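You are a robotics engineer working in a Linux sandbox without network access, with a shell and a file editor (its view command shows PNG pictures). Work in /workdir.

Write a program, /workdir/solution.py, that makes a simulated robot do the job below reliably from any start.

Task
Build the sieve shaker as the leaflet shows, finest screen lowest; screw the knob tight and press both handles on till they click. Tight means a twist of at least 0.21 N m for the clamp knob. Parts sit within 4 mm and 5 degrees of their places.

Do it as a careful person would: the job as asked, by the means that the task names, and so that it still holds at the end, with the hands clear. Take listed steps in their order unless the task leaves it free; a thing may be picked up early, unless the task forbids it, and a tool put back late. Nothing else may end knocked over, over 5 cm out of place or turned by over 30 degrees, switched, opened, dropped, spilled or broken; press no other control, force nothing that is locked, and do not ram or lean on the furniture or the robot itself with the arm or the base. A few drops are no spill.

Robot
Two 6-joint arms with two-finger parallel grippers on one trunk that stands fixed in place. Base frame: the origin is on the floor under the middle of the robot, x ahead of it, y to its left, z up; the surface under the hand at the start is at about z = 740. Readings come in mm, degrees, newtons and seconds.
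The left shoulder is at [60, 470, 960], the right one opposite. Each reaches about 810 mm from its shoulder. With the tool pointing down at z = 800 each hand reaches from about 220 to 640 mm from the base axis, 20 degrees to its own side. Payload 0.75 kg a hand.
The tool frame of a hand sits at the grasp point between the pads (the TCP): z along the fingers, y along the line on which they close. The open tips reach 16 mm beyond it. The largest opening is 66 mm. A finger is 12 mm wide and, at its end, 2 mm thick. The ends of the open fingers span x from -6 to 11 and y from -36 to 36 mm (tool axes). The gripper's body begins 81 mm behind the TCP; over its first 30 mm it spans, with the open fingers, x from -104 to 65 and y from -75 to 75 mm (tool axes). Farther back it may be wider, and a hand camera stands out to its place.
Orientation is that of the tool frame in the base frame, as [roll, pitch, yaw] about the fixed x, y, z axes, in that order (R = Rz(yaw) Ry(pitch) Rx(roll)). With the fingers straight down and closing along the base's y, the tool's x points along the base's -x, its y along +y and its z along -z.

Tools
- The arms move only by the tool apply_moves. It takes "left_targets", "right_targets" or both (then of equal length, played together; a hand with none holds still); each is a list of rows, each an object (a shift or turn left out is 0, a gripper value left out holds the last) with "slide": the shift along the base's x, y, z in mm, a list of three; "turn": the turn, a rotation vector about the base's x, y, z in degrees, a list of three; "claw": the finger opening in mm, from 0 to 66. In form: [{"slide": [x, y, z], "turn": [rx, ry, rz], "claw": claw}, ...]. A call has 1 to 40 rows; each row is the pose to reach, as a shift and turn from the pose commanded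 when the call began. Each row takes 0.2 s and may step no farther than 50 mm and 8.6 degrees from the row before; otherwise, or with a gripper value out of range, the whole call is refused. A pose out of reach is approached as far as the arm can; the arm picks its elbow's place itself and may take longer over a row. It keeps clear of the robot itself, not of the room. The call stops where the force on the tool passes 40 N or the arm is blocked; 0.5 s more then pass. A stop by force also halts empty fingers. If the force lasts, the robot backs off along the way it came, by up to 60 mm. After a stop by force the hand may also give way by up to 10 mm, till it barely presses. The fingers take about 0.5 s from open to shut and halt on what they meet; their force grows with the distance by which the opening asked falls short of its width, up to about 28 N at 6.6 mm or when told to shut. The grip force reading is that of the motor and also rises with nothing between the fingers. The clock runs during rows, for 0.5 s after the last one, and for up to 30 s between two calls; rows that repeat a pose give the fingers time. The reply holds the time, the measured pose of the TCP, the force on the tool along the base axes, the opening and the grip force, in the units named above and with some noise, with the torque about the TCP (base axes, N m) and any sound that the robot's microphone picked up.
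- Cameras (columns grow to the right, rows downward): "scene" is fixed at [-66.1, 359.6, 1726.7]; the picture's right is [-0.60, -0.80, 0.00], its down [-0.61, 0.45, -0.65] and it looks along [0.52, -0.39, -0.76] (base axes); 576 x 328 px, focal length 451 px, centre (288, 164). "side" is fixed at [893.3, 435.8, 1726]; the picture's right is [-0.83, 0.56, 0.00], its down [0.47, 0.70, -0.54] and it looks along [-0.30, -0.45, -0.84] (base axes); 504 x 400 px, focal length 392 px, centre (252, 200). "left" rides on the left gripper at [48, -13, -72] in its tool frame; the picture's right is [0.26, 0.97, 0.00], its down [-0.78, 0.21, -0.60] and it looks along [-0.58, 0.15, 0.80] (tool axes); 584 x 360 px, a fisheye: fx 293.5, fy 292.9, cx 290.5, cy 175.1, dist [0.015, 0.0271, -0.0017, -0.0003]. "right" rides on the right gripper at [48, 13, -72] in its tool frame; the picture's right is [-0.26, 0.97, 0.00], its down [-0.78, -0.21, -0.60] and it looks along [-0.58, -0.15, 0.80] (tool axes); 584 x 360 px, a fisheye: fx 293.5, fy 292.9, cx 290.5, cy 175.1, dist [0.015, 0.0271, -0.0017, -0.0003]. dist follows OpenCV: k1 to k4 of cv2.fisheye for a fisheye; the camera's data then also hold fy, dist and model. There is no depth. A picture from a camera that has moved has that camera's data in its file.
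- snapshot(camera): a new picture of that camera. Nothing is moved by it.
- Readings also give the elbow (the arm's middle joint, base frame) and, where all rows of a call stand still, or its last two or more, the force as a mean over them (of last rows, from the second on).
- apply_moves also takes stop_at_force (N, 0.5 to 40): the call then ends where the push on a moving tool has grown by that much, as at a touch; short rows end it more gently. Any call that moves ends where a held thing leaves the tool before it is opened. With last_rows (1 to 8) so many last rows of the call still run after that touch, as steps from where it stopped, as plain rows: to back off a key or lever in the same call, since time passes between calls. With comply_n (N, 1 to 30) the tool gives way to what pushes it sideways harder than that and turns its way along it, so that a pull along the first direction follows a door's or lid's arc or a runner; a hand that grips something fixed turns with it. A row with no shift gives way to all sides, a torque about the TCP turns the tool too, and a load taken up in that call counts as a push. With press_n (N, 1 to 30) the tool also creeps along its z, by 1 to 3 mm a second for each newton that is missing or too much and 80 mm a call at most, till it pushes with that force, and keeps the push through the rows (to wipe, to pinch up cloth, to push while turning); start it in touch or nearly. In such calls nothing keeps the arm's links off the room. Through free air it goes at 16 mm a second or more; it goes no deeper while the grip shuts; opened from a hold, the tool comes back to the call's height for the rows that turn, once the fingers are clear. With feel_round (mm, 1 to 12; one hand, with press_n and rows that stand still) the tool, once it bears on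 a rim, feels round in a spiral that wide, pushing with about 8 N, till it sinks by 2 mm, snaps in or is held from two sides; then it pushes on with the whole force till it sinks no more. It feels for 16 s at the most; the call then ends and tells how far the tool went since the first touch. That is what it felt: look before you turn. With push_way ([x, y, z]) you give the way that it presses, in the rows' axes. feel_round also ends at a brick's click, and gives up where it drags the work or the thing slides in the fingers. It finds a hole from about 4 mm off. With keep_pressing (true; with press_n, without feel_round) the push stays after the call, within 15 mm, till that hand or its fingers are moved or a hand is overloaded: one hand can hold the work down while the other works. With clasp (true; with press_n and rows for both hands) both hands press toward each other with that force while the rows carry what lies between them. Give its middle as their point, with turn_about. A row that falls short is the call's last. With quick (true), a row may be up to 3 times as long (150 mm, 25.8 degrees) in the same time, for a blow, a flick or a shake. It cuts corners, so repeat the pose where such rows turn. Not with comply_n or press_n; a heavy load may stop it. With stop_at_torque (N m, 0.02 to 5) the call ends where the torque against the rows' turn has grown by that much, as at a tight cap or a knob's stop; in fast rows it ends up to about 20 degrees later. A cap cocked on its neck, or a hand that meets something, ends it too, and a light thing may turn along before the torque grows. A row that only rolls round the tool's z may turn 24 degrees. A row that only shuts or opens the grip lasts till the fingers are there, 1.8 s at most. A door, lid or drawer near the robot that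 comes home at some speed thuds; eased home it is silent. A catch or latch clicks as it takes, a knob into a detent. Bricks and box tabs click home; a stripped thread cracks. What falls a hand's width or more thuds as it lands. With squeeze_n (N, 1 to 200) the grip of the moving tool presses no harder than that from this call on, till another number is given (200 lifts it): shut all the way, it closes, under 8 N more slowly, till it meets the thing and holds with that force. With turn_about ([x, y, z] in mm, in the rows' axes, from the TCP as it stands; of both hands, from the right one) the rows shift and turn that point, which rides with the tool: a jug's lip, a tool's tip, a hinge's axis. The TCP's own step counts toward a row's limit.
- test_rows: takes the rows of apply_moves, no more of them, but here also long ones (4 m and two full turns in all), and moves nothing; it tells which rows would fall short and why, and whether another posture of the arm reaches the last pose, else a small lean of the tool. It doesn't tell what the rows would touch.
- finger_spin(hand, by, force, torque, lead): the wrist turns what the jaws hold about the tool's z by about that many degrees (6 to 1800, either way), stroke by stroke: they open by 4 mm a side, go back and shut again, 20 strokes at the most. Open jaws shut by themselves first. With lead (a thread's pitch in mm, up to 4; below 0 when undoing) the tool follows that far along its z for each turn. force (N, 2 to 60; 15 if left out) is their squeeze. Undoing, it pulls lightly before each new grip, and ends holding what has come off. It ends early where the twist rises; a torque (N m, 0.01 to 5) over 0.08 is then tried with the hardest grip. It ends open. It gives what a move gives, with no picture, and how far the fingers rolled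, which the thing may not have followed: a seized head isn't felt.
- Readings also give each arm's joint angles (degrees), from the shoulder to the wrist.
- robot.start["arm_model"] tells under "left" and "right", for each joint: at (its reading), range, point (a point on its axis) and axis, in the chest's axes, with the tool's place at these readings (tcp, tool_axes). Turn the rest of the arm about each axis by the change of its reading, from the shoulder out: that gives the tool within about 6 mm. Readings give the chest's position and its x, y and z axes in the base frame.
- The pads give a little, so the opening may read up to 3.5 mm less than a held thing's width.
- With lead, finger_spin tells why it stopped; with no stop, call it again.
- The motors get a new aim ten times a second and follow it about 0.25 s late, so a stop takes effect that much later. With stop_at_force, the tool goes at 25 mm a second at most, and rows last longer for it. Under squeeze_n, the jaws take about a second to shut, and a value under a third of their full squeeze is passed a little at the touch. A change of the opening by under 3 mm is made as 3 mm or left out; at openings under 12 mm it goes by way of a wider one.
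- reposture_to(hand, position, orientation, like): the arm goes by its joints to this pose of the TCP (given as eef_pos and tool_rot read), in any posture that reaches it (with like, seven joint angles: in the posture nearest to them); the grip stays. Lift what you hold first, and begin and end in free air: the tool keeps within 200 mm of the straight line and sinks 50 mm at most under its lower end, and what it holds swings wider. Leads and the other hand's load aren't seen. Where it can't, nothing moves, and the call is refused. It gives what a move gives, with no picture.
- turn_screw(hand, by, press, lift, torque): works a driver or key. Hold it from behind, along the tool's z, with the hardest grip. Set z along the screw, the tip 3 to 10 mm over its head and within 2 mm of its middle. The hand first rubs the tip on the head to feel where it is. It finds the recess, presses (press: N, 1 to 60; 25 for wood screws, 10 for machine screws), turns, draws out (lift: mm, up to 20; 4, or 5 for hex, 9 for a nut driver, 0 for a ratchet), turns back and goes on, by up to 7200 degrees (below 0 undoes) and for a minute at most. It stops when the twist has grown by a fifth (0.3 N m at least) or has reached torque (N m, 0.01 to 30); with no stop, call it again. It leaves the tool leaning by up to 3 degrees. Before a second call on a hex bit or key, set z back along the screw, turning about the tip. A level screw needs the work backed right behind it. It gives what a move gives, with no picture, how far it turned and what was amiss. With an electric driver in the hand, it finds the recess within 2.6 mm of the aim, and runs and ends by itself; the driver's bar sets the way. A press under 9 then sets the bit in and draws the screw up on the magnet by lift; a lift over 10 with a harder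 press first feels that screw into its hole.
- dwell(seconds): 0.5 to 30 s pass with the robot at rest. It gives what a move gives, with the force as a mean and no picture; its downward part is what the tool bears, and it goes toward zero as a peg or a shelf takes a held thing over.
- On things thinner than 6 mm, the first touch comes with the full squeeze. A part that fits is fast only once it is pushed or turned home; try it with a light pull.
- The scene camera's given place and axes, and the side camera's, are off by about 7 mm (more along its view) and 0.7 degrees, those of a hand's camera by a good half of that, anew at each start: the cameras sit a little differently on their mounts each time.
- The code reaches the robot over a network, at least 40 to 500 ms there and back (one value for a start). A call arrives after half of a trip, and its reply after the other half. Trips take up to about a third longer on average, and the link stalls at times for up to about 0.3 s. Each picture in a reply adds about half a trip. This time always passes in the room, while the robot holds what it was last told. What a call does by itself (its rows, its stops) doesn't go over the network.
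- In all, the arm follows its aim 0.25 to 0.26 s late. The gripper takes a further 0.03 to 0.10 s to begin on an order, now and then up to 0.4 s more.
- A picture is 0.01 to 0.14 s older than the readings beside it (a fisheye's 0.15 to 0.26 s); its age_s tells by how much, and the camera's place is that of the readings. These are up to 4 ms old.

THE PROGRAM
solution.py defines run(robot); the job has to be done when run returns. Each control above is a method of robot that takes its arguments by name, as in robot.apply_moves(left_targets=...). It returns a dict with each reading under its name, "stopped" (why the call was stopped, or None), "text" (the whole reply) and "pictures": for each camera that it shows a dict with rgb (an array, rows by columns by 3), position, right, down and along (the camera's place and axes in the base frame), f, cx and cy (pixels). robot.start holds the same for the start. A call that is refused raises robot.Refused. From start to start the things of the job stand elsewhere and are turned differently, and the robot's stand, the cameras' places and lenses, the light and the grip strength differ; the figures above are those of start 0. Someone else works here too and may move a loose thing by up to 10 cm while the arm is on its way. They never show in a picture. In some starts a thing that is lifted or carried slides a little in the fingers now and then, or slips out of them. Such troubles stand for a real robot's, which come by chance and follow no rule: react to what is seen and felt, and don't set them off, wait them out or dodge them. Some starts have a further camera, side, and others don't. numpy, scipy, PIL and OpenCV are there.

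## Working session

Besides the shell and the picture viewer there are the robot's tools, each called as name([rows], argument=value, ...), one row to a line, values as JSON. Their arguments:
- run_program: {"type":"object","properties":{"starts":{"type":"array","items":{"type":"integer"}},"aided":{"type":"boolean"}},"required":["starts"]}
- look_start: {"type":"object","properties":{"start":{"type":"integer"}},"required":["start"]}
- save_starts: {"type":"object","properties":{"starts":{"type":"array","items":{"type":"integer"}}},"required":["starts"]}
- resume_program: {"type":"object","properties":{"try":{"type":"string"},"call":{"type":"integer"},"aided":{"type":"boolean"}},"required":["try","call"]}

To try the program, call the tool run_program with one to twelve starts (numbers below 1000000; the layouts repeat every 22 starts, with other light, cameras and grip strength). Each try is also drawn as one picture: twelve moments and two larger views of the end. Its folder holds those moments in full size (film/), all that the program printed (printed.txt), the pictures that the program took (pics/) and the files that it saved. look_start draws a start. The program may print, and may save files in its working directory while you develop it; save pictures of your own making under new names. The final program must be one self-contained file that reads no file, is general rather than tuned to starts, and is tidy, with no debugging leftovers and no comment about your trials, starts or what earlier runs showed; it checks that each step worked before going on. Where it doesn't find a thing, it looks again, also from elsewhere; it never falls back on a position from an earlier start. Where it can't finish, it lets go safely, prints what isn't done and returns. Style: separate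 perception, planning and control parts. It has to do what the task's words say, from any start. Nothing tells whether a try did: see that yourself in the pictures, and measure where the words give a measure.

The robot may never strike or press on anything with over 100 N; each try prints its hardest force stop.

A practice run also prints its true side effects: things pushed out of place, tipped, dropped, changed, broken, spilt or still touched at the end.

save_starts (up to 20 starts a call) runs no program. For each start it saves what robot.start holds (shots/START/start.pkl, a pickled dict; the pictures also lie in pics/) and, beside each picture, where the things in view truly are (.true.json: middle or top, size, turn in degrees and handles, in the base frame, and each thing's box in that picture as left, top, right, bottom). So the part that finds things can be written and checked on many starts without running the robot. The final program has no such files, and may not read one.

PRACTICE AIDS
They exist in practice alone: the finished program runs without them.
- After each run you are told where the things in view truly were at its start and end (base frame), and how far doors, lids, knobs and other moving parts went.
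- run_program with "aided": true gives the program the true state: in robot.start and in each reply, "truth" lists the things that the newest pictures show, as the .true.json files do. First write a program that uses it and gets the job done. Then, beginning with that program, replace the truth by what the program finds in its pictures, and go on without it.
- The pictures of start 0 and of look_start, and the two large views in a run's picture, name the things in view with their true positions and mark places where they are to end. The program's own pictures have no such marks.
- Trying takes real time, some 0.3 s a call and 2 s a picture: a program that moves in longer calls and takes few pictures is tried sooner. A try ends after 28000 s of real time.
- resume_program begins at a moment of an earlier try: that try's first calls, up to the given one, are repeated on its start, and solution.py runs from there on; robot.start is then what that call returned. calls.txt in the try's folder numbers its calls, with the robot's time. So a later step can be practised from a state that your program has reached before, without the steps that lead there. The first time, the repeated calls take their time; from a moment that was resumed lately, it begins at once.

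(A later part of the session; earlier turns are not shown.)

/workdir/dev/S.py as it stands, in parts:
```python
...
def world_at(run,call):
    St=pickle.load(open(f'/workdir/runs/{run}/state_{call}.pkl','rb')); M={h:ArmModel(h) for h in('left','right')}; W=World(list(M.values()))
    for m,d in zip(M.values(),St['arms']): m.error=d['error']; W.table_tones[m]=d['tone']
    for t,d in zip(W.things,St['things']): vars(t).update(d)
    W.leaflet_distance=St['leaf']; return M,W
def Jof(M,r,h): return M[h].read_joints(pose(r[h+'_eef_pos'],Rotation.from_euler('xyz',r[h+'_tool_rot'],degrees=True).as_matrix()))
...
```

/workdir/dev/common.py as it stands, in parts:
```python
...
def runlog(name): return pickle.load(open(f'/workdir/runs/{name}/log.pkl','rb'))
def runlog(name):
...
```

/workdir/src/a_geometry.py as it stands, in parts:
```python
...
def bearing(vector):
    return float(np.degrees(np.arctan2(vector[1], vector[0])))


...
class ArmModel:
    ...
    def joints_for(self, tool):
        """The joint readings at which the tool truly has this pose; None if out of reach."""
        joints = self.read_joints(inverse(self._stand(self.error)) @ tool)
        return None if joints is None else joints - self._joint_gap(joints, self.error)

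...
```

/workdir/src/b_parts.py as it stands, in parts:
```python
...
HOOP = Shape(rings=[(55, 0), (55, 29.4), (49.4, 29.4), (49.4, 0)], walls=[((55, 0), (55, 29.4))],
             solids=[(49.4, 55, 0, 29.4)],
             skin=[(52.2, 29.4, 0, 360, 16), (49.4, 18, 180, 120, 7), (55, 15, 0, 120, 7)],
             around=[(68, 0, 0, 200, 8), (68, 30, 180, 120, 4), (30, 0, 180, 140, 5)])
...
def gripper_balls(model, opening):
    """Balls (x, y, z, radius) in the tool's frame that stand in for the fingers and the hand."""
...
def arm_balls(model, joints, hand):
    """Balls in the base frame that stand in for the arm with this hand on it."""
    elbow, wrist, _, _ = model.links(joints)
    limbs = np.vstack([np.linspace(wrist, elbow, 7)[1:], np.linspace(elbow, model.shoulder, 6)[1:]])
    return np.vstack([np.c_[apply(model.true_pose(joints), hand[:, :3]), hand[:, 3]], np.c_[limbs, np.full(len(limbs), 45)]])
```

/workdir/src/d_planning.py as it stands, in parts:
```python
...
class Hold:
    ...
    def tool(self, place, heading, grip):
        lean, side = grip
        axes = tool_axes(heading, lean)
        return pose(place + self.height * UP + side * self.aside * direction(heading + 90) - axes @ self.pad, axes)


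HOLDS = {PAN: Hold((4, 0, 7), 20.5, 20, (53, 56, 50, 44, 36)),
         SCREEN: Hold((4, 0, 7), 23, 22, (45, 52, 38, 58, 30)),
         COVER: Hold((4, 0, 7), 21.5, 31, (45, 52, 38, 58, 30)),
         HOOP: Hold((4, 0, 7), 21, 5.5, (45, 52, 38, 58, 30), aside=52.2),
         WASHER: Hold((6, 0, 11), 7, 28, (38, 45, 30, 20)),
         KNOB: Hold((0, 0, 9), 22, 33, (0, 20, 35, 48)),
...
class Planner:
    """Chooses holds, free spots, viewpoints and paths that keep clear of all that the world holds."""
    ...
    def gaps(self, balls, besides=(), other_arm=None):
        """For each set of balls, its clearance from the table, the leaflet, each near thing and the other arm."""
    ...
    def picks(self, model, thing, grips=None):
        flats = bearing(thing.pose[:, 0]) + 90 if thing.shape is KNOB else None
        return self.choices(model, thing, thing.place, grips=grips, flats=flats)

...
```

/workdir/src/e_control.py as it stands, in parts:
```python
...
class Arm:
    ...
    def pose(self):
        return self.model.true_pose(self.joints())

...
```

```bash
cd /workdir; cat src/g_task.py; cat dev/y1.py dev/devlib.py dev/mk.sh
```

```text
# ======================================================================================
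# Control: building the shaker
# ======================================================================================

class Builder(Handler):
    """Puts the parts on the base with the right hand, while the left hand's camera watches."""

    def __init__(self, robot):
        super().__init__(robot)
        self.mismatches = []

    def socket_place(self, socket, height):
        return apply(self.world.base.pose, socket.at(height))

    def watch_base(self):
        """Measures the base, and the held part over it, with the left camera."""
        arm, world = self.right, self.world
        held = arm.pose() @ arm.load_pose
        view = self.view_of(self.left, apply(world.base.pose, (0, 0, 130)), 310, 31)
        base = world.fit(view, world.base, world.base.pose, ON_TABLE, held=[(arm.load.shape, held)])
        part = fit(view, arm.load, held, IN_HAND, [(BASE, base.pose)])
        self.note("watch", shift=base.pose[:3, 3] - world.base.place, base=(base.edges, base.seen, base.colour), part=(part.edges, part.seen),
                  mis=held[:3, 3] - part.pose[:3, 3])
        if part.edges > 0.5 and part.seen > 0.4:
            self.mismatches.append((held - part.pose)[:3, 3] * (1, 1, 0))
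        if base.edges > 0.45 and base.seen > 0.5:
            world.put(world.base, upright(shifted(base.pose, 0.7 * np.median(self.mismatches or [np.zeros(3)], 0))))

    def hover(self, socket, heading, watched):
        """Carries the held part over its socket, and measures both."""
        arm, world = self.right, self.world
        self.travel(arm, self.carrying(arm, self.socket_place(socket, socket.top + 18), heading))
        view = self.check_load(arm)
        if watched:
            self.watch_base()
        else:
            base = world.fit(view, world.base, world.base.pose, KNOWN, held=[(arm.load.shape, arm.pose() @ arm.load_pose)])
            self.note("own", shift=difference(world.base.pose, base.pose), base=(base.edges, base.seen))
            if base.edges > 0.45:
                world.put(world.base, upright(base.pose))

    def thread(self, socket, heading, depth=15):
        """Feels the held part onto the rod or peg; returns the tool's pose at the entry, or None."""
        arm = self.right
        entry = self.carrying(arm, self.socket_place(socket, socket.entry), heading)
        arm.glide(shifted(entry, 4 * UP), step=6)
        for radius in (1.8, 3.2):
            miss = arm.spiral(entry, 2, -7, radius, 24)
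            miss2 = arm.glide(shifted(entry, -depth * UP), step=4)
            self.note("thread", miss=miss, miss2=miss2)
            if miss2[2] < depth - 7:
                return shifted(entry, 0.7 * miss2 * (1, 1, 0))
            arm.glide(shifted(entry, 5 * UP), step=5)
        return None

    def lower(self, seat):
        arm = self.right
        while (height := arm.pose()[2, 3] - seat[2, 3]) > 14:
            miss = arm.glide(shifted(seat, max(height - 60, 9) * UP), step=10)
            if miss[2] > 8:
                raise Trouble(f"the {arm.load.name} sticks on its way down")
        miss = arm.spiral(seat, 7, -4, 2.0, 14)
        self.note("seat", miss=miss, tilt=tilt(arm.pose() @ arm.load_pose))

    def is_seated(self, view, thing, socket):
        world = self.world
        found = world.fit(view, thing, world.base.pose @ pose(socket.at(socket.seat)), ON_STACK)
        off = apply(inverse(world.base.pose), found.pose[:3, 3]) - socket.at(socket.seat)
        self.note("check", off=off, tilt=tilt(found.pose), p=(found.edges, found.seen, found.colour))
        return found.edges > 0.4 and norm(off[:2]) < 4.5 and abs(off[2]) < 2.2 and tilt(found.pose) < 2.5

    def mount(self, thing, socket):
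        arm, world = self.right, self.world
        mounts = self.planner.mounts(arm.model, thing, socket)
        heading = mounts[self.fetch(thing, mounts)].heading
        for _ in range(3):
            self.hover(socket, heading, thing.shape is not HANDLE)
            if thing.shape is HOOP:
                entry = self.carrying(arm, self.socket_place(socket, socket.entry), heading)
                arm.glide(entry)
            else:
                entry = self.thread(socket, heading)
            if entry is not None:
                break
        else:
            raise Trouble(f"the {thing.name} does not go on")
        self.lower(shifted(entry, (socket.seat - socket.entry) * UP))
        self.release(arm)
        world.base.moves += 1
        self.is_seated(self.look(arm), thing, socket)
        world.attach(thing, pose(socket.at(socket.seat)))

    def sight_base(self):
        """Measures the base anew with the right camera."""
        world = self.world
        view = self.view_of(self.right, apply(world.base.pose, (0, 0, 60)), 300, 42)
        found = world.fit(view, world.base, world.base.pose, ON_TABLE * (2, 2, 1, 1, 1, 1.3))
        self.note("sight", shift=difference(world.base.pose, found.pose), base=(found.edges, found.seen, found.colour))
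        if found.edges > 0.45:
            world.put(world.base, upright(found.pose))

    def tow(self):
        """Pulls the base by a peg to where the upright hand reaches the top of the rod."""
        arm, world, planner = self.right, self.world, self.planner
        self.park(self.left)
        for _ in range(8):
            if norm((world.base.place - arm.model.shoulder)[:2]) < planner.SCREWING_REACH + 12:
                return
            tools, swept, blocking = planner.tow(arm.model)
            if tools is None:
                break
            if blocking:
                self.shift(blocking[0], {grip: Choice(0, 0) for grip in HOLDS[blocking[0].shape].grips[:1]}, [(BASE, frame) for frame in swept])
                continue
            peg = planner.near_peg(arm.model)
            self.travel(arm, backed(tools[0], STANDOFF), PEG_HOLD.opening)
            arm.settle(tools[0], step=10)
            self.note("peg", w=arm.grip(0))
            miss = arm.trace([blend(one, other, share) for one, other in zip(tools, tools[1:]) for share in (0.5, 1)])
            self.note("towed", miss=miss, f=arm.reading("force"))
            tool = arm.pose()
            arm.let_go(PEG_HOLD.opening)
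            arm.glide(backed(tool, STANDOFF))
            world.put(world.base, planner.towed(peg, (apply(tool, PEG_HOLD.pad) - peg) * (1, 1, 0))[-1])
            self.sight_base()
        raise Trouble("the base cannot be brought within reach")

    def wound_back(self, place):
        """The heading at which the upright wrist has a whole stroke before it."""
        return bearing(place - self.right.model.shoulder) + 140

    def start_knob(self, socket):
        """Sets the knob on the rod and gives it its first turn."""
        arm, knob = self.right, self.world.knob
        self.fetch(knob, self.planner.mounts(arm.model, knob, socket))
        for radius in (1.8, 3.0, 2.4, 3.6):
            heading = self.wound_back(self.world.base.place)
            self.hover(socket, heading, False)
            entry = self.carrying(arm, self.socket_place(socket, socket.entry), heading)
            arm.glide(shifted(entry, 4 * UP), step=6)
            miss = arm.spiral(entry, 2, -6, radius, 24)
            self.note("knob entry", miss=miss)
            if miss[2] < 4.3:
                arm.press(arm.pose(), [4])
                arm.roll(300)
                self.world.put(knob, arm.pose() @ arm.load_pose)
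                arm.load = None
                return
            arm.glide(shifted(entry, 12 * UP), step=6)
        raise Trouble("the knob does not go onto the rod")

    def regrip_knob(self):
        """Opens the fingers, winds the wrist back and takes the knob by its flats again."""
        arm, knob, hold = self.right, self.world.knob, HOLDS[KNOB]
        guess = upright(arm.pose() @ arm.load_pose, knob.place[2] - 1)
        wound = self.wound_back(knob.place)
        heading = wound + wrapped(bearing(guess[:, 0]) + 90 - wound, 60)
        arm.let_go(hold.opening)
        arm.roll(bearing(knob.place - arm.model.shoulder) - heading - arm.joints()[5])
        found = fit(self.look(arm), knob, guess, np.array([1.5, 1.5, 1, 0.5, 0.5, 3]))
        self.note("regrip", d=difference(guess, found.pose), e=found.edges, z=found.pose[2, 3])
        if found.edges < 0.45:
            raise Trouble("the knob is not on the rod")
        knob.pose = upright(found.pose, found.pose[2, 3])
        tool = hold.tool(knob.place, heading + wrapped(bearing(knob.pose[:, 0]) + 90 - heading, 60), (0, 0))
        arm.glide(shifted(tool, -0.8 * UP), relax=True)
        arm.grip(0)
        arm.load_pose = inverse(tool) @ knob.pose

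    def tighten(self):
        """Turns on in small steps, bearing down so that the base keeps still; tells whether the knob got tight."""
        arm, twists = self.right, []
        arm.press(arm.pose(), [5, 9, 9, 9, 9])
        while arm.joints()[5] < 158:
            arm.roll(8)
            twists.append(arm.twist())
            self.note("tight", tw=twists[-1], q=arm.joints()[5], lag=arm.model.read_joints(arm.aim)[5] - arm.joints()[5], z=arm.pose()[2, 3])
            if len(twists) > 1 and np.mean(twists[-2:]) > 0.37 or len(twists) > 14 and np.median(twists[-7:]) > 0.3:
                return True
            if len(twists) > 2 and max(twists[-2:]) < 0.09:
                break
        return False

    def screw_knob(self, socket):
        arm, world, knob = self.right, self.world, self.world.knob
        self.start_knob(socket)
        for _ in range(14):
            self.regrip_knob()
            if knob.place[2] - TABLE - socket.seat > 2.5:
                arm.roll(160 - max(arm.joints()[5], -140) - 10)
                continue
            while arm.joints()[5] < 125:
                arm.roll(35)
                if arm.twist() > 0.13 and self.tighten():
                    arm.let_go(HOLDS[KNOB].opening)
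                    arm.glide(backed(arm.pose(), 40))
                    world.attach(knob, upright(inverse(world.base.pose) @ arm.pose() @ arm.load_pose, socket.seat))
                    world.base.moves += 1
                    return
        raise Trouble("the knob does not get tight")

    def press_home(self, handle):
        """Pushes a handle down with the shut fingertips until it clicks."""
        arm = self.right
        choices = self.planner.choices(arm.model, handle, handle.place, 20, hold=FINGERTIP_PRESS)
        if not choices:
            raise Trouble("the fingertips do not reach the handle's top")
        grip = min(choices, key=choices.get)
        tool = FINGERTIP_PRESS.tool(handle.place + 2 * UP, choices[grip].heading, grip)
        self.travel(arm, shifted(tool, 22 * UP), 0)
        arm.trace([shifted(tool, height * UP) for height in (14, 7, 3, 0)])
        clicks = self.link.clicks
        for forces in ((6, 12, 18, 22, 22), (25, 28, 28, 28), (31, 34, 34, 34)):
            arm.press(tool, forces)
            self.note("press", f=arm.reading("force"), m=arm.pose()[:3, 3] - tool[:3, 3])
            if self.link.clicks > clicks:
                break
        arm.press(tool, (16, 6, 0))
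        arm.glide(shifted(tool, 25 * UP))
        if self.link.clicks == clicks:
            raise Trouble("the handle does not click")

    def mount_handle(self, socket):
        world = self.world
        handle = min((handle for handle in world.handles if handle.on_base is None), key=lambda handle: norm(handle.place - world.base.place))
        clicks = self.link.clicks
        self.mount(handle, socket)
        if self.link.clicks == clicks:
            self.press_home(handle)

    def attempt(self, step, *arguments):
        for remaining in range(3, -1, -1):
            try:
                return step(*arguments)
            except Trouble as trouble:
                self.note("TROUBLE", str(trouble))
                if not remaining:
                    raise
                self.recover()

    def steps(self):
        world = self.world
        hoops = sorted(world.hoops, key=lambda hoop: norm(hoop.place - self.right.model.shoulder))
        steps = [(self.mount, world.pan, Socket(20))]
        for level, (screen, hoop) in enumerate(zip(world.screens, hoops)):
            steps += [(self.mount, screen, Socket(45.2 + 33.8 * level, 4.5)), (self.mount, hoop, Socket(54 + 33.8 * level))]
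        steps += [(self.mount, world.cover, Socket(146, 6)), (self.mount, world.washer, Socket(175))]
        steps += [(self.tow,), (self.screw_knob, Socket(185)), (self.sight_base,)]
        return steps + [(self.mount_handle, Socket(BASE.DECK, 0, peg, BASE.PEG_TOP)) for peg in BASE.pegs]


def run(robot):
    R,B=begin(robot)
    try:
        B.survey(); mark(R,B,'survey')
        for st in B.steps():
            R.tag=getattr(st[1],'name',st[0].__name__) if len(st)>1 else st[0].__name__
            B.attempt(*st); mark(R,B,R.tag)
        B.park(B.right); print('DONE')
    except Exception: R.note(traceback.format_exc()[-900:]); print('FAILED',R.tag)
    finally: R.dump()
import pickle, time, os, traceback
np.set_printoptions(precision=2,suppress=True,linewidth=200)
LOGF=open('notes.txt','w')
def fmt(v):
    if isinstance(v,(str,bool,int)) or v is None: return str(v)
    try: return '('+' '.join('%.2f'%x if abs(x)<3 else '%.1f'%x for x in np.ravel(v))+')' if np.ndim(v) else '%.2f'%v
    except Exception: return str(v)
class Rec:
    def __init__(s,robot,first=0): s.r=robot; s.first=first; s.start=robot.start; s.Refused=robot.Refused; s.log=[dict(robot.start,call='start',args={},tag='')]; s.tag=''; s.truth={}; s._t(robot.start)
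    def _t(s,r):
        for t in r.get('truth',[]):
            L=s.truth.setdefault(t['name'],[]); L[:]=[o for o in L if np.hypot(*(np.array(o['centre'])-t['centre'])[:2])>20 and t['name'].startswith('wooden')]+[t]
    def n(s): return s.first+len(s.log)-1
    def note(s,*a,**k): print(s.n(),*a,*[f'{n}={fmt(v)}' for n,v in k.items()],file=LOGF,flush=True)
    def __getattr__(s,n):
        def f(**k):
            r=getattr(s.r,n)(**k); e=dict(r,call=n,args=k,tag=s.tag)
            if 'pictures' in r: e['pictures']={c:dict(p,rgb=cv2.imencode('.png',p['rgb'])[1]) for c,p in r['pictures'].items()}
            s.log.append(e); s._t(r)
            odd=[l for l in r['text'].split('\n') if not l.startswith(('t:','left_','right_','chest','left joints','right joints')) and n!='snapshot']
            if odd: s.note('#',' | '.join(odd)[:300])
            return r
        return f
    def dump(s): pickle.dump((s.first,s.log),open('log.pkl','wb'))
SHAPES=dict(BASE=BASE,PAN=PAN,SCREEN=SCREEN,COVER=COVER,HOOP=HOOP,WASHER=WASHER,KNOB=KNOB,HANDLE=HANDLE)
def state_of(B):
    W=B.world
    return dict(arms=[dict(error=a.model.error.copy(),aim=a.aim,aim_known=a.aim_known,load=None if a.load is None else W.things.index(a.load),load_pose=a.load_pose,load_grip=a.load_grip,tone=W.table_tones.get(a.model)) for a in B.arms],
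      things=[{k:v for k,v in vars(t).items() if k!='shape'} for t in W.things],leaf=W.leaflet_distance,mis=B.mismatches,
      sight=[dict(vars(s),model=W.models.index(s.model),stay=(W.things.index(s.stay[0]),s.stay[1])) for s in W.sightings])
def restore(B,S):
    W=B.world
    for a,d in zip(B.arms,S['arms']):
        a.model.error=d['error']; a.aim=d['aim']; a.aim_known=d['aim_known']; a.load=None if d['load'] is None else W.things[d['load']]; a.load_pose=d['load_pose']; a.load_grip=d.get('load_grip'); W.table_tones[a.model]=d['tone']
    for t,d in zip(W.things,S['things']): vars(t).update(d)
    B.mismatches=S.get('mis',[]); W.leaflet_distance=S['leaf']; W.sightings=[]
    for d in S['sight']:
        s=Sighting.__new__(Sighting); vars(s).update(d,model=W.models[d['model']],stay=(W.things[d['stay'][0]],d['stay'][1])); W.sightings.append(s)
def mark(R,B,name):
    import copy
    pickle.dump(state_of(B),open(f'state_{R.n()}.pkl','wb')); R.note('== state',name,'t=%.0f'%B.link.readings['t'])
def begin(robot,run=None,call=0):
    R=Rec(robot,call); B=Builder(R); B.note=R.note
    if run: restore(B,pickle.load(open(f'/workdir/runs/{run}/state_{call}.pkl','rb')))
    return R,B
def tr(R,n):
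    return ' ; '.join(f"{t['centre']} z{t['foot_top_z']} tilt{t['tilt']} yaw{t['yaw']}" for t in R.truth.get(n,[])[-1:])
TN={'pan':'catch pan','hoop':'wooden hoop','cover':'shaker cover','washer':'thick washer','knob':'clamp knob','handle':'wooden handle','base':'shaker base'}
#!/bin/bash
cd /workdir; cat src/[a-z]_*.py dev/devlib.py dev/$1.py > solution.py
```

View /workdir/start0/pics/000_side.png

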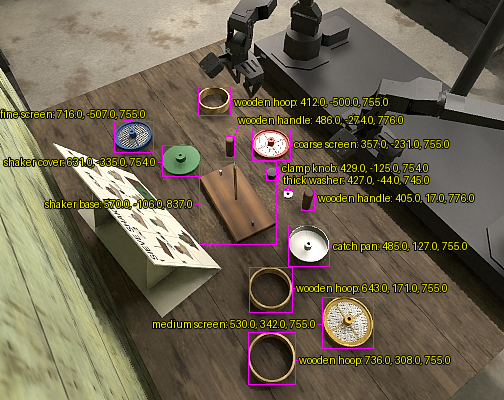

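```bash
cd /workdir; ls runs runs/019*; ls runs/019_start4/film | head -20; cat runs/019_start4/notes.txt | cut -c1-190; cat dev/ev.py dev/sh.py dev/S.py dev/t4.py
```

```text
runs:
003_start0
004_start0
005_start0
005_start1
005_start2
005_start3
006_start0
007_start0
008_start0
009_start0
010_start0
011_start0
012_start0
013_start0
014_start0
014_start1
014_start10
014_start2
014_start3
014_start4
014_start5
014_start6
014_start7
014_start8
014_start9
015_start1
016_start1
017_start1
018_start1
019_start0
019_start3
019_start4
019_start6

runs/019_start0:
calls.txt
film
film.png
log.pkl
notes.txt
pics
printed.txt
solution.py
state_118.pkl
state_152.pkl
state_184.pkl
state_203.pkl
state_28.pkl
state_78.pkl
state_99.pkl

runs/019_start3:
calls.txt
film
film.png
log.pkl
notes.txt
pics
printed.txt
solution.py
state_122.pkl
state_155.pkl
state_174.pkl
state_207.pkl
state_226.pkl
state_245.pkl
state_268.pkl
state_28.pkl
state_50.pkl
state_69.pkl
state_88.pkl

runs/019_start4:
calls.txt
film
film.png
log.pkl
notes.txt
pics
printed.txt
solution.py
state_100.pkl
state_135.pkl
state_167.pkl
state_185.pkl
state_218.pkl
state_237.pkl
state_256.pkl
state_279.pkl
state_28.pkl
state_376.pkl
state_378.pkl
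state_402.pkl
state_424.pkl
state_62.pkl
state_82.pkl

runs/019_start6:
calls.txt
film
film.png
log.pkl
notes.txt
pics
printed.txt
solution.py
state_124.pkl
state_158.pkl
state_177.pkl
state_210.pkl
state_229.pkl
state_248.pkl
state_258.pkl
state_28.pkl
state_49.pkl
state_68.pkl
state_87.pkl
00_0s.png
01_27s.png
02_96s.png
03_120s.png
04_184s.png
05_230s.png
06_329s.png
07_409s.png
08_563s.png
09_712s.png
10_926s.png
11_977s.png
28 == state survey t=50
35 load d=(-0.09 0.23 -1.05 -0.63 -0.13 -0.00) e=(0.60 0.60) w=19.20
49 load d=(0.07 -2.53 -1.99 0.72 -0.07 -0.00) e=(0.67 0.65) w=19.20
51 watch shift=(-1.23 -0.63 -0.27) base=(0.62 0.88 0.56) part=(0.50 0.51) mis=(-0.90 1.11 0.51)
54 thread miss=(0.23 -0.43 0.19) miss2=(0.06 -0.24 -1.16)
58 seat miss=(0.92 0.78 3.1) tilt=0.33
62 check off=(0.30 0.53 -1.27) tilt=0.23 p=(0.64 0.76 0.39)
62 == state pan t=159
70 load d=(0.00 -0.14 -7.3 1.39 0.18 0.00) e=(0.80 0.62) w=19.40
72 watch shift=(0.24 -0.87 -0.24) base=(0.58 0.92 0.25) part=(0.78 0.70) mis=(-0.51 1.93 0.36)
75 thread miss=(-0.24 -0.18 -0.20) miss2=(0.14 -0.63 0.59)
78 seat miss=(0.99 1.09 3.9) tilt=0.35
82 check off=(-0.36 1.35 -0.35) tilt=0.21 p=(0.78 0.62 0.65)
82 == state fine screen t=209
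89 load d=(1.66 -0.44 2.10 0.62 -3.7 -0.00) e=(0.79 0.53) w=4.80
91 watch shift=(0.61 -0.22 -0.04) base=(0.66 0.95 0.22) part=(0.63 0.51) mis=(0.18 1.65 0.59)
96 seat miss=(1.72 0.91 4.0) tilt=0.36
100 check off=(-0.48 1.44 0.50) tilt=0.13 p=(0.75 0.77 0.64)
100 == state hoop t=249
109 load d=(0.11 0.28 0.89 -0.13 -0.26 -0.00) e=(0.78 0.53) w=20.20
123 load d=(-0.05 0.67 -1.00 0.88 0.05 0.00) e=(0.82 0.58) w=20.40
125 watch shift=(-0.15 -0.49 -0.08) base=(0.67 0.95 0.17) part=(0.75 0.69) mis=(-0.28 1.85 0.57)
128 thread miss=(0.68 -2.11 -1.23) miss2=(0.87 -0.88 1.01)
131 seat miss=(0.70 -0.13 3.9) tilt=0.30
135 check off=(1.43 1.09 -0.15) tilt=3.32 p=(0.76 0.68 0.61)
135 == state medium screen t=334
143 load d=(-0.45 0.88 -1.73 3.2 1.16 -0.00) e=(0.63 0.54) w=4.10
157 load d=(0.38 -0.66 -1.86 -0.18 -1.12 0.00) e=(0.83 0.54) w=3.80
159 watch shift=(0.61 -0.82 0.35) base=(0.71 0.95 0.20) part=(0.63 0.56) mis=(-1.04 1.87 1.00)
163 seat miss=(0.99 0.36 4.9) tilt=0.44
167 check off=(0.12 0.95 -0.16) tilt=0.43 p=(0.74 0.69 0.49)
167 == state hoop t=414
174 load d=(-0.03 -0.72 -1.07 -0.39 -0.11 -0.00) e=(0.81 0.58) w=19.70
176 watch shift=(1.13 -1.04 0.21) base=(0.68 0.96 0.16) part=(0.76 0.69) mis=(-1.39 1.73 0.70)
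179 thread miss=(0.40 -1.04 -1.20) miss2=(0.80 -1.24 1.59)
181 seat miss=(0.99 -0.54 4.2) tilt=0.09
185 check off=(1.41 0.24 0.16) tilt=0.23 p=(0.75 0.65 0.70)
185 == state coarse screen t=455
194 load d=(-0.19 -0.79 -1.13 0.56 0.44 -0.00) e=(0.63 0.54) w=4.80
208 load d=(-0.67 2.40 -4.9 3.2 1.60 0.00) e=(0.75 0.50) w=3.40
210 watch shift=(-0.44 -1.80 0.17) base=(0.70 0.96 0.22) part=(0.71 0.90) mis=(-0.71 0.41 0.35)
214 seat miss=(1.41 -0.01 3.9) tilt=0.47
218 check off=(0.72 1.62 0.65) tilt=0.14 p=(0.79 0.64 0.31)
218 == state hoop t=533
226 load d=(0.06 0.66 -0.15 0.65 -0.20 -0.00) e=(0.76 0.60) w=31.00
228 watch shift=(1.09 -1.25 -0.04) base=(0.70 0.96 0.20) part=(0.80 0.61) mis=(-0.14 1.34 0.66)
231 thread miss=(0.58 -0.44 -0.99) miss2=(0.69 -0.74 0.68)
233 seat miss=(1.64 -0.39 4.7) tilt=0.15
237 check off=(1.66 1.18 0.07) tilt=0.16 p=(0.67 0.64 0.59)
237 == state cover t=575
246 load d=(-0.04 -0.18 -1.54 -0.78 -0.09 0.00) e=(0.53 0.78) w=26.90
248 watch shift=(-0.05 -1.11 0.47) base=(0.72 0.97 0.19) part=(0.00 0.00) mis=(0.00 0.00 0.00)
251 thread miss=(0.97 -1.45 -0.40) miss2=(1.00 -1.42 1.52)
252 seat miss=(0.59 -0.38 4.1) tilt=0.20
256 check off=(2.11 0.15 0.35) tilt=0.51 p=(0.69 0.78 0.53)
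256 == state washer t=626
264 load d=(-0.20 -0.55 0.88 -0.16 0.04 -0.03) e=(0.75 0.70) w=25.70
273 peg w=7.70
274 towed miss=(-1.63 22.8 0.70) f=(8.4 6.5 -0.70)
279 sight shift=(0.43 4.9 0.22 0.09 0.16 -2.64) base=(0.75 0.99 0.23)
279 == state tow t=684
287 load d=(-0.83 -1.44 -5.3 -0.18 2.30 0.45) e=(0.69 0.68) w=31.00
287 own shift=(-0.09 1.10 -0.52 0.17 0.15 -0.19) base=(0.78 0.52)
289 knob entry miss=(-0.44 0.28 4.3)
292 load d=(0.05 -0.19 -1.54 -0.87 -0.12 -0.30) e=(0.68 0.69) w=31.00
292 own shift=(0.38 -0.60 -0.39 0.22 0.05 -0.14) base=(0.78 0.54)
294 knob entry miss=(-0.48 0.72 3.1)
300 regrip d=(0.52 1.90 -0.39 -0.05 0.04 -0.05) e=0.77 z=930.97
307 regrip d=(0.31 0.40 -0.28 -0.01 -0.03 0.04) e=0.78 z=929.69
314 regrip d=(0.27 -0.00 0.04 -0.06 -0.03 0.12) e=0.78 z=928.73
321 regrip d=(0.41 -1.61 -0.32 0.05 0.07 0.19) e=0.75 z=927.41
334 regrip d=(0.15 -0.42 0.04 0.03 0.10 -0.10) e=0.74 z=926.45
349 regrip d=(-1.93 0.58 0.16 0.01 -0.14 0.24) e=0.78 z=925.61
363 regrip d=(0.38 0.70 0.01 -0.07 -0.01 0.30) e=0.73 z=924.62
372 tight tw=0.33 q=63.75 lag=2.14 z=957.81
373 tight tw=0.45 q=71.18 lag=2.72 z=957.80
376 == state screw_knob t=849
378 sight shift=(1.95 -0.77 0.34 0.09 -0.22 -5.2) base=(0.74 0.99 0.14)
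378 == state sight_base t=854
387 load d=(-0.23 0.66 -0.29 0.23 0.18 0.02) e=(0.53 0.70) w=25.90
387 own shift=(-1.69 -0.57 -0.92 -0.04 -0.12 -0.01) base=(0.72 0.39)
390 thread miss=(-0.00 -0.14 0.82) miss2=(-0.04 0.13 1.65)
391 seat miss=(0.27 0.09 4.8) tilt=0.52
395 check off=(-0.60 -1.35 0.42) tilt=0.98 p=(0.66 1.00 0.34)
398 press f=(-0.30 -0.50 11.7) m=(-0.52 -0.36 -0.78)
399 press f=(-5.0 -2.10 13.3) m=(-1.83 1.25 -1.45)
400 # heard: snap
400 press f=(0.60 0.00 17.2) m=(-0.59 -0.25 -1.92)
402 == state mount_handle t=918
410 load d=(0.07 0.71 0.89 0.02 -0.36 -0.04) e=(0.56 0.72) w=25.70
410 own shift=(1.41 0.43 -0.97 -0.10 0.04 0.44) base=(0.74 0.33)
413 thread miss=(0.74 0.22 0.67) miss2=(0.67 0.07 1.83)
414 seat miss=(2.36 0.48 7.1) tilt=0.70
418 check off=(1.74 -0.35 0.24) tilt=0.69 p=(0.58 0.87 0.34)
421 press f=(1.50 -0.20 11.6) m=(-0.18 -0.36 -0.34)
422 # heard: snap
422 press f=(-0.70 -1.40 14.1) m=(-0.60 -0.45 -1.37)
424 == state mount_handle t=974
# events seen in the truth: things that moved while no hand was near, and slips
import sys,glob,os
from common import *
for d in sorted(glob.glob('/workdir/runs/'+sys.argv[1]+'*')):
    L=runlog(os.path.basename(d)); last={}; lr=None
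    for i,r in enumerate(L):
        if 'left_eef_pos' in r: lr=r
        if 'left the tool' in r.get('text',''):
            h='left' if 'left hand' in r['text'] else 'right'; print(os.path.basename(d),i,'SLIP',r['tag'],h,r[h+'_eef_pos'],'rows',len(r['args'][h+'_targets']),[l for l in r['text'].split('\n') if 'heard' in l or 'stopped' in l][0][:30])
        for t in r.get('truth',[]):
            if t['tilt']>6 and 'leaflet' not in t['name'] and last.get(t['name'],{}).get('centre')!=t['centre']: print('   ',i,'tilted',t['name'],t['centre'],t['tilt'])
            last[t['name']]=t
import sys
from common import *
L=runlog(sys.argv[1]); P=[(i,r['tag'],c,p['rgb']) for i,r in enumerate(L) for c,p in r.get('pictures',{}).items() if i]
sel=sys.argv[2] if len(sys.argv)>2 else ':'
if ':' in sel: P=eval('P[%s]'%sel)
elif sel[0].isdigit(): P=[p for p in P if p[0] in eval('['+sel+']')]
else: P=[p for p in P if any(s in p[1]+'/'+p[2] for s in sel.split(','))]
n=int(sys.argv[3]) if len(sys.argv)>3 else 3; s=float(sys.argv[4]) if len(sys.argv)>4 else 1
out=[]
for i,t,c,im in P[:24]:
    im=gam(im[::-1,::-1] if c in('left','right') else im); im=cv2.resize(im,None,fx=s,fy=s,interpolation=cv2.INTER_CUBIC if s>1 else cv2.INTER_AREA); cv2.putText(im,f'{i} {t} {c}',(4,14),0,.5,(255,255,0),1); out.append(im)
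save('a',grid(out,n)); print(len(P))
import glob,pickle,time,sys
exec(compile(''.join(open(f).read() for f in sorted(glob.glob('/workdir/src/[a-z]_*.py'))),'src','exec'))
from common import load,runlog,save,grid,gam,alltruth
np.set_printoptions(precision=2,suppress=True,linewidth=200)
KIND={'shaker base':(BASE,'board'),'catch pan':(PAN,'steel'),'fine screen':(SCREEN,'blue'),'medium screen':(SCREEN,'yellow'),'coarse screen':(SCREEN,'red'),'shaker cover':(COVER,'green'),'wooden hoop':(HOOP,'beech'),'thick washer':(WASHER,'white'),'clamp knob':(KNOB,'black'),'wooden handle':(HANDLE,'walnut')}
def tpose(t): return pose([*t['centre'][:2],t['foot_top_z'][0]],about_z(t['yaw']))
def drawv(v,items,s=1.5):
    im=gam(np.clip(v.rgb,0,255)).copy(); im[v.free==0]//=2
    im=cv2.resize(im,None,fx=s,fy=s,interpolation=cv2.INTER_CUBIC)
    for it in items:
        sh,P,col=it[:3]; pts=visible_edges(v,[(sh,np.eye(4))],P,it[3] if len(it)>3 else [])[0]
        for u in v.pixels(apply(P,pts)): cv2.circle(im,tuple(np.round((u+.5)*s-.5).astype(int).tolist()),1,col,-1)
    return np.ascontiguousarray(im[::-1,::-1])
def world_at(run,call):
    St=pickle.load(open(f'/workdir/runs/{run}/state_{call}.pkl','rb')); M={h:ArmModel(h) for h in('left','right')}; W=World(list(M.values()))
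    for m,d in zip(M.values(),St['arms']): m.error=d['error']; W.table_tones[m]=d['tone']
    for t,d in zip(W.things,St['things']): vars(t).update(d)
    W.leaflet_distance=St['leaf']; return M,W
def Jof(M,r,h): return M[h].read_joints(pose(r[h+'_eef_pos'],Rotation.from_euler('xyz',r[h+'_tool_rot'],degrees=True).as_matrix()))
def view_at(L,i,M,W):
    (c,p),=L[i]['pictures'].items(); o='left' if c=='right' else 'right'; j=i
    while 'left_eef_pos' not in L[j]: j-=1
    v=View(p,M[c],Jof(M,L[j],c),L[j][c+'_width']); v.mask_robot(arm_balls(M[o],Jof(M,L[j],o),gripper_balls(M[o],L[j][o+'_width']))); v.table_tone=W.table_tones[M[c]]; return v
from S import *
def world_of(s):
    M={h:ArmModel(h) for h in('left','right')}; W=World(list(M.values())); T=alltruth(s)
    for th in W.things:
        t=[t for t in T if KIND[t['name']]==(th.shape,th.colour)]
        if t: T.remove(t[0]); th.pose=tpose(t[0])
    return M,W
if __name__=='__main__':
  for s in eval(sys.argv[1]):
    t0=time.time(); M,W=world_of(s); P=Planner(W); R,Lm=M['right'],M['left']; out=[]
    if any(t.pose is None for t in W.things): print(s,'missing'); continue
    hoops=sorted(W.hoops,key=lambda h:norm(h.place-R.shoulder))
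    seq=[(W.pan,20),(W.screens[0],44),(hoops[0],52),(W.screens[1],76),(hoops[1],84),(W.screens[2],108),(hoops[2],116),(W.cover,139),(W.washer,168),(None,0),(W.knob,178),(W.handles[0],20),(W.handles[1],20)]
    for th,z in seq:
        if th is None:
            tools,swept,blk=P.tow(R)
            if tools is None: out.append('NO TOW'); break
            for b in blk:
                c,g,spot=P.shift(R,b,R,{g:Choice(0,0) for g in HOLDS[b.shape].grips[:1]},[(BASE,f) for f in swept]); out.append(f'aside {b.name} {c:.0f} {spot}'); b.pose=pose(spot)
            W.put(W.base,swept[-1]); out.append('tow %d,%d y%d'%(*swept[-1][:2,3],bearing(swept[-1][:,0]))); continue
        so=Socket(z,0,BASE.pegs[W.handles.index(th)] if th.shape is HANDLE else (0,0))
        m=P.mounts(R,th,so); c,g=P.common_grip(P.picks(R,th,list(m)),m); o=f'{th.name[:4]} {c:.0f}' if m else f'{th.name} NOMOUNT'
        if c>25:
            c2,g2,spot=min((P.shift(a,th,R,m) for a in(Lm,R)),key=lambda w:w[0]); o+=f' >{c2:.0f} {g2} {None if spot is None else spot[:2]}'
        else: o+=f' L{g[0]}'
        th.on_base=pose(so.at(z)); th.pose=W.base.pose@th.on_base
        if th.shape is HANDLE:
            pr=P.choices(R,th,th.place,20,hold=FINGERTIP_PRESS); o+=' press %s'%str(min(((round(c.cost),g[0],round(c.heading)) for g,c in pr.items()),default=None))
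        out.append(o)
    print(s,'t%.0f'%(time.time()-t0),' | '.join(out))
```

```bash
cd /workdir/dev; cat common.py; python -c "
from S import *
L=runlog('019_start0')
am=L[0]['arm_model']
for j in am['left']['joints'] if 'joints' in am['left'] else am['left']: print(j)
M,W=world_at('019_start0',203)
for t in W.things: print(t.name,None if t.pose is None else t.place, t.on_base is not None)
last={}
for i,r in enumerate(L):
    for t in r.get('truth',[]):
        if t['name']=='wooden hoop' and t['centre'][0]>700:
            if last.get('c')!=t['centre']: print(i,r['t'] if 't' in r else '',r['tag'],t['centre'])
            last['c']=t['centre']
"; tail -12 ../runs/019_start0/notes.txt | cut -c1-200; sed -n 200,216p ../runs/019_start0/calls.txt | cut -c1-200
```

```text
import pickle, json, numpy as np, cv2, os
def load(s):
    return pickle.load(open(f'/workdir/shots/{s}/start.pkl','rb'))
def truth(s,cam='scene'):
    return json.load(open(f'/workdir/shots/{s}/pics/000_{cam}.true.json'))['things']
def alltruth(s):
    out={}
    for c in ['scene','side','left','right']:
        f=f'/workdir/shots/{s}/pics/000_{c}.true.json'
        if os.path.exists(f):
            for t in json.load(open(f))['things']:
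                out[(t['name'],tuple(t['centre']))]=t
    return list(out.values())
def save(name,rgb,scale=1):
    if scale!=1: rgb=cv2.resize(rgb,None,fx=scale,fy=scale,interpolation=cv2.INTER_CUBIC)
    cv2.imwrite(f'/workdir/v/{name}.png',rgb[...,::-1] if rgb.ndim==3 else rgb)
def grid(ims,n):
    h=max(i.shape[0] for i in ims); w=max(i.shape[1] for i in ims)
    ims=[np.pad(i,((0,h-i.shape[0]),(0,w-i.shape[1]),(0,0))) for i in ims]
    while len(ims)%n: ims.append(np.zeros_like(ims[0]))
    return np.vstack([np.hstack(ims[i:i+n]) for i in range(0,len(ims),n)])
def gam(a,p=0.7): return (255*(a/255.)**p).astype(np.uint8)
def runlog(name): return pickle.load(open(f'/workdir/runs/{name}/log.pkl','rb'))
def runlog(name):
    L=pickle.load(open(f'/workdir/runs/{name}/log.pkl','rb'))
    if isinstance(L,tuple):
        first,L=L
        for r in L[1:]:
            for p in r.get('pictures',{}).values(): p['rgb']=cv2.imdecode(p['rgb'],1)
        L=[dict(L[0],pictures={},call='start')]*first+L
    return L
at
range
point
axis
slides
tcp
tool_axes
fine screen [ 562.68 -108.3   785.2 ] True
medium screen [ 562.68 -108.3   819.  ] True
coarse screen [ 562.68 -108.3   852.8 ] True
cover [ 621.66 -336.78  740.  ] False
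base [ 562.68 -108.3   740.  ] False
hoop [ 562.68 -108.3   827.8 ] True
hoop [730.53 305.4  740.  ] False
hoop [ 562.68 -108.3   794.  ] True
pan [ 562.68 -108.3   760.  ] True
washer [420.06 -45.8  740.  ] False
knob [ 421.45 -127.16  740.  ] False
handle [398.21  15.26 740.  ] False
handle [ 477.16 -276.35  740.  ] False
0 0.0  [736.0, 308.0, 755.0]
205 455.0 hoop [788.0, 351.0, 755.0]
  File "solution.py", line 1775, in attempt
    return step(*arguments)
  File "solution.py", line 1616, in mount
    heading = mounts[self.fetch(thing, mounts)].heading
                     ~~~~~~~~~~^^^^^^^^^^^^^^^
  File "solution.py", line 1510, in fetch
    self.shift(thing, wanted)
    ~~~~~~~~~~^^^^^^^^^^^^^^^
  File "solution.py", line 1498, in shift
    raise Trouble(f"neither hand can take the {thing.name}")
<run_path>.Trouble: neither hand can take the hoop

200 441.6 s apply_moves
201 442.8 s apply_moves
202 444.9 s apply_moves
203 445.0 s snapshot
204 451.0 s apply_moves
205 455.0 s apply_moves
206 455.1 s snapshot
```

```bash
cd /workdir/dev; python -c "
from S import *
L=runlog('019_start0')
am=L[0]['arm_model']['left']
print(am['range'],am['at'])
M,W=world_at('019_start0',203)
P=Planner(W); h=W.hoops[1]; 
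for pl in ((730.5,305.4),(788,351)):
  h.pose=pose((*pl,740)); m=M['left']; print(P.picks(m,h))
  hold=HOLDS[HOOP]
  for lean in (45,58,65,72):
    for sw in (0,20,40):
      t=hold.tool(h.place,bearing(h.place-m.shoulder)+sw,(lean,1)); j=m.joints_for(t)
      print(pl,lean,sw,j, None if j is None else P.gaps(np.array([arm_balls(m,j,gripper_balls(m,25))]),[h]).min())
" ; python sh.py 019_start0 203,206 2 1.3
```

```text
[[-175.0, 175.0], [-104.0, 70.0], [0.0, 0.0], [2.0, 178.0], [-175.0, 175.0], [-105.0, 126.0], [-175.0, 175.0]] [53.29, 22.65, 0.0, 69.4, 0.16, 88.92, 52.97]
{(45, -1): Choice(cost=np.float64(2.4707969805887253), heading=np.float64(-43.792698622605414)), (45, 1): Choice(cost=np.float64(2.4739998430196906), heading=np.float64(16.207301377394586)), (52, -1): Choice(cost=np.float64(2.658941816314341), heading=np.float64(-43.792698622605414)), (52, 1): Choice(cost=np.float64(2.6620609243071183), heading=np.float64(16.207301377394586)), (38, -1): Choice(cost=np.float64(3.9759963528534934), heading=np.float64(-33.792698622605414)), (38, 1): Choice(cost=np.float64(3.9764507228370047), heading=np.float64(6.207301377394588)), (58, -1): Choice(cost=np.float64(4.018099617440935), heading=np.float64(-43.792698622605414)), (58, 1): Choice(cost=np.float64(4.021955497119977), heading=np.float64(16.207301377394586)), (30, -1): Choice(cost=np.float64(8.616118765133542), heading=np.float64(-43.792698622605414)), (30, 1): Choice(cost=np.float64(8.616118441723831), heading=np.float64(16.207301377394586))}
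(730.5, 305.4) 45 0 [ -8.61  59.72  60.04 -12.81  14.47  19.29] 11.100977478165078
(730.5, 305.4) 45 20 [-14.05  57.33  65.13  46.61  18.54 -56.15] 11.095149420613438
(730.5, 305.4) 45 40 [-19.5   59.73  60.08  55.27  37.15 -80.96] 11.093747977350517
(730.5, 305.4) 58 0 [  -8.29   58.78   70.44 -144.06    7.02  150.58] 11.241165336577978
(730.5, 305.4) 58 20 [ -15.19   57.17   74.1   113.27   17.75 -122.9 ] 11.244195075987818
(730.5, 305.4) 58 40 [ -21.8    60.4    66.9    84.41   37.75 -109.59] 11.243738499308847
(730.5, 305.4) 65 0 [  -8.14   59.89   73.49 -162.06   17.41  168.57] -0.8311476763798282
(730.5, 305.4) 65 20 [ -15.7    58.54   76.7   133.23   25.17 -142.86] -0.8292738285722407
(730.5, 305.4) 65 40 [ -22.81   62.04   68.59   97.04   41.73 -121.78] -0.8298162899478712
(730.5, 305.4) 72 0 [  -8.02   61.93   74.95 -166.9    27.71  173.4 ] -12.81665556546534
(730.5, 305.4) 72 20 [ -16.12   60.76   77.85  143.27   33.89 -152.81] -12.815499903837235
(730.5, 305.4) 72 40 [ -23.62   64.46   68.98  106.73   47.15 -130.81] -12.816117225446646
{}
(788, 351) 45 0 [-4.53 74.64 29.06 -5.42 30.23 11.12] 11.10041921230345
(788, 351) 45 20 [ -9.55  69.41  39.83  29.68  29.27 -37.55] 11.096718894818537
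(788, 351) 45 40 [-14.57  74.62  29.15  42.69  47.76 -63.44] 11.095847099307662
(788, 351) 58 0 [ -4.26  68.6   49.03 -43.69   4.95  49.47] 11.246953651913827
(788, 351) 58 20 [-10.59  66.15  54.3   80.99  16.59 -88.88] 11.244324414063726
(788, 351) 58 40 [-16.66  71.23  43.48  70.2   40.31 -90.55] 11.243915832234393
(788, 351) 65 0 [  -4.14   68.67   53.73 -144.69    7.2   150.44] -0.8322631562695051
(788, 351) 65 20 [ -11.05   66.69   58.1   113.29   19.48 -121.03] -0.8290111006675716
(788, 351) 65 40 [ -17.58   72.01   46.52   84.39   41.27 -104.01] -0.8299369793439837
(788, 351) 72 0 [  -4.03   70.06   56.03 -162.16   17.14  167.84] -12.817184064882099
(788, 351) 72 20 [ -11.43   68.37   59.88  131.9    26.28 -139.36] -12.815202817259433
(788, 351) 72 40 [ -18.31   73.95   47.45   96.34   44.38 -114.84] -12.816460587440133
2
```

View /workdir/v/a.png

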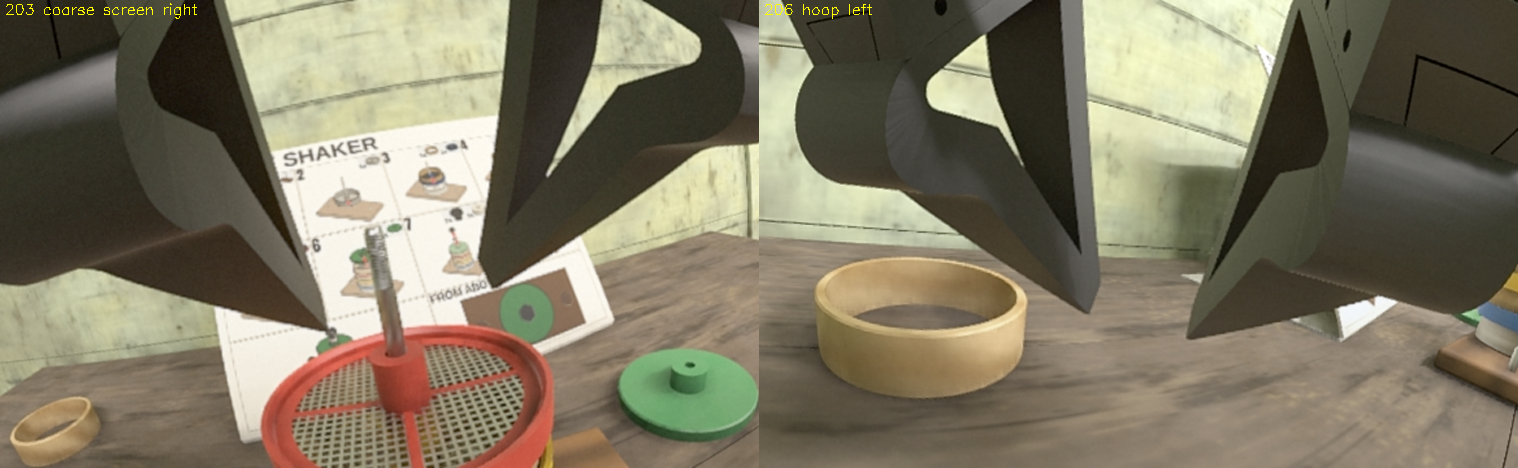

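```bash
cd /workdir/dev; python ev.py 019 | cut -c1-150 | head -40; python -c "
from S import *
for run in ('019_start0','019_start3','019_start4','019_start6'):
  L=runlog(run); M,W=world_at(run,28); aim={}
  for i,r in enumerate(L):
    if r['call']=='apply_moves' and i>28:
      for h in ('left','right'):
        T=r['args'].get(h+'_targets')
        if T and len(T)>6:
          j=i-1
          while 'left_eef_pos' not in L[j]: j-=1
          s=np.array([t['slide'] for t in T])+L[j][h+'_eef_pos']
          if s[:,2].max()>1080: print(run,i,r['tag'],h,len(T),s[0],s[s[:,2].argmax()],s[-1],'w',r[h+'_width'], Jof(M,L[j],h),Jof(M,r,h))
"
```

```text
019_start0 35 SLIP pan left [397.6, 99.6, 795.4] rows 6 stopped in row 6 (left hand): 
    63 tilted catch pan [500.0, -60.0, 1195.0] 18
    138 tilted medium screen [496.0, -50.0, 1247.0] 31
    114 tilted medium screen [582.0, -94.0, 942.0] 9
    115 tilted medium screen [580.0, -94.0, 949.0] 11
    116 tilted medium screen [580.0, -95.0, 939.0] 11
    117 tilted medium screen [581.0, -95.0, 933.0] 11
019_start0 63 pan right 40 [395.3  110.68 804.48] [ 409.41  -88.4  1329.86] [ 481.09  -73.61 1192.52] w 19.2 [ 68.13  55.64  67.4  -70.38  30.02  91.87] [ 41.1    8.62  73.76  14.22  29.49 -28.9 ]
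019_start0 64 pan right 16 [ 497.1   -67.83 1190.79] [ 497.1   -67.83 1190.79] [ 568.43 -112.31  996.78] w 18.9 [ 41.1    8.62  73.76  14.22  29.49 -28.9 ] [ 26.16  28.8   78.83  52.15  37.81 -72.53]
019_start0 138 medium screen right 40 [382.05 108.85 815.31] [ 395.98  -90.77 1377.34] [ 469.73  -62.91 1241.26] w 19.5 [ 68.06  53.44  66.17 -51.44  31.55  73.46] [ 53.21  10.69  65.62 -41.75  37.33  53.32]
019_start0 139 medium screen right 16 [ 485.16  -52.24 1237.76] [ 485.16  -52.24 1237.76] [ 560.03  -98.1  1003.44] w 19.5 [ 53.21  10.69  65.62 -41.75  37.33  53.32] [ 44.22  30.37  70.96 -36.59  45.05  54.58]
019_start3 234 washer right 38 [470.34 -95.65 807.19] [ 428.42  -70.97 1181.97] [ 562.27 -121.97  968.17] w 26.7 [ 55.81  54.01  64.55 -42.79  69.74 108.89] [35.4  29.04 73.03 -2.34 40.09 -1.69]
019_start4 245 washer right 40 [456.44 -85.31 799.22] [ 440.71  -66.99 1222.67] [575.06 -76.   969.95] w 26.9 [ 35.08  41.29  90.55  50.82  34.64 -92.88] [38.33 38.18 57.43 -3.81 46.69 -0.93]
019_start4 385 mount_handle right 40 [ 455.33 -304.03  826.01] [ 505.2  -561.61 1187.44] [ 594.57 -324.38 1090.24] w 25.9 [  35.91   21.09  130.8  -105.4    29.8   136.73] [ 31.71  32.46  51.79 -52.82  86.4   77.71]
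019_start4 386 mount_handle right 19 [ 598.25 -301.91 1081.07] [ 598.25 -301.91 1081.07] [ 593.78 -217.91  853.87] w 25.9 [ 31.71  32.46  51.79 -52.82  86.4   77.71] [ 39.79  52.47  60.11 -51.73  70.47 101.18]
```

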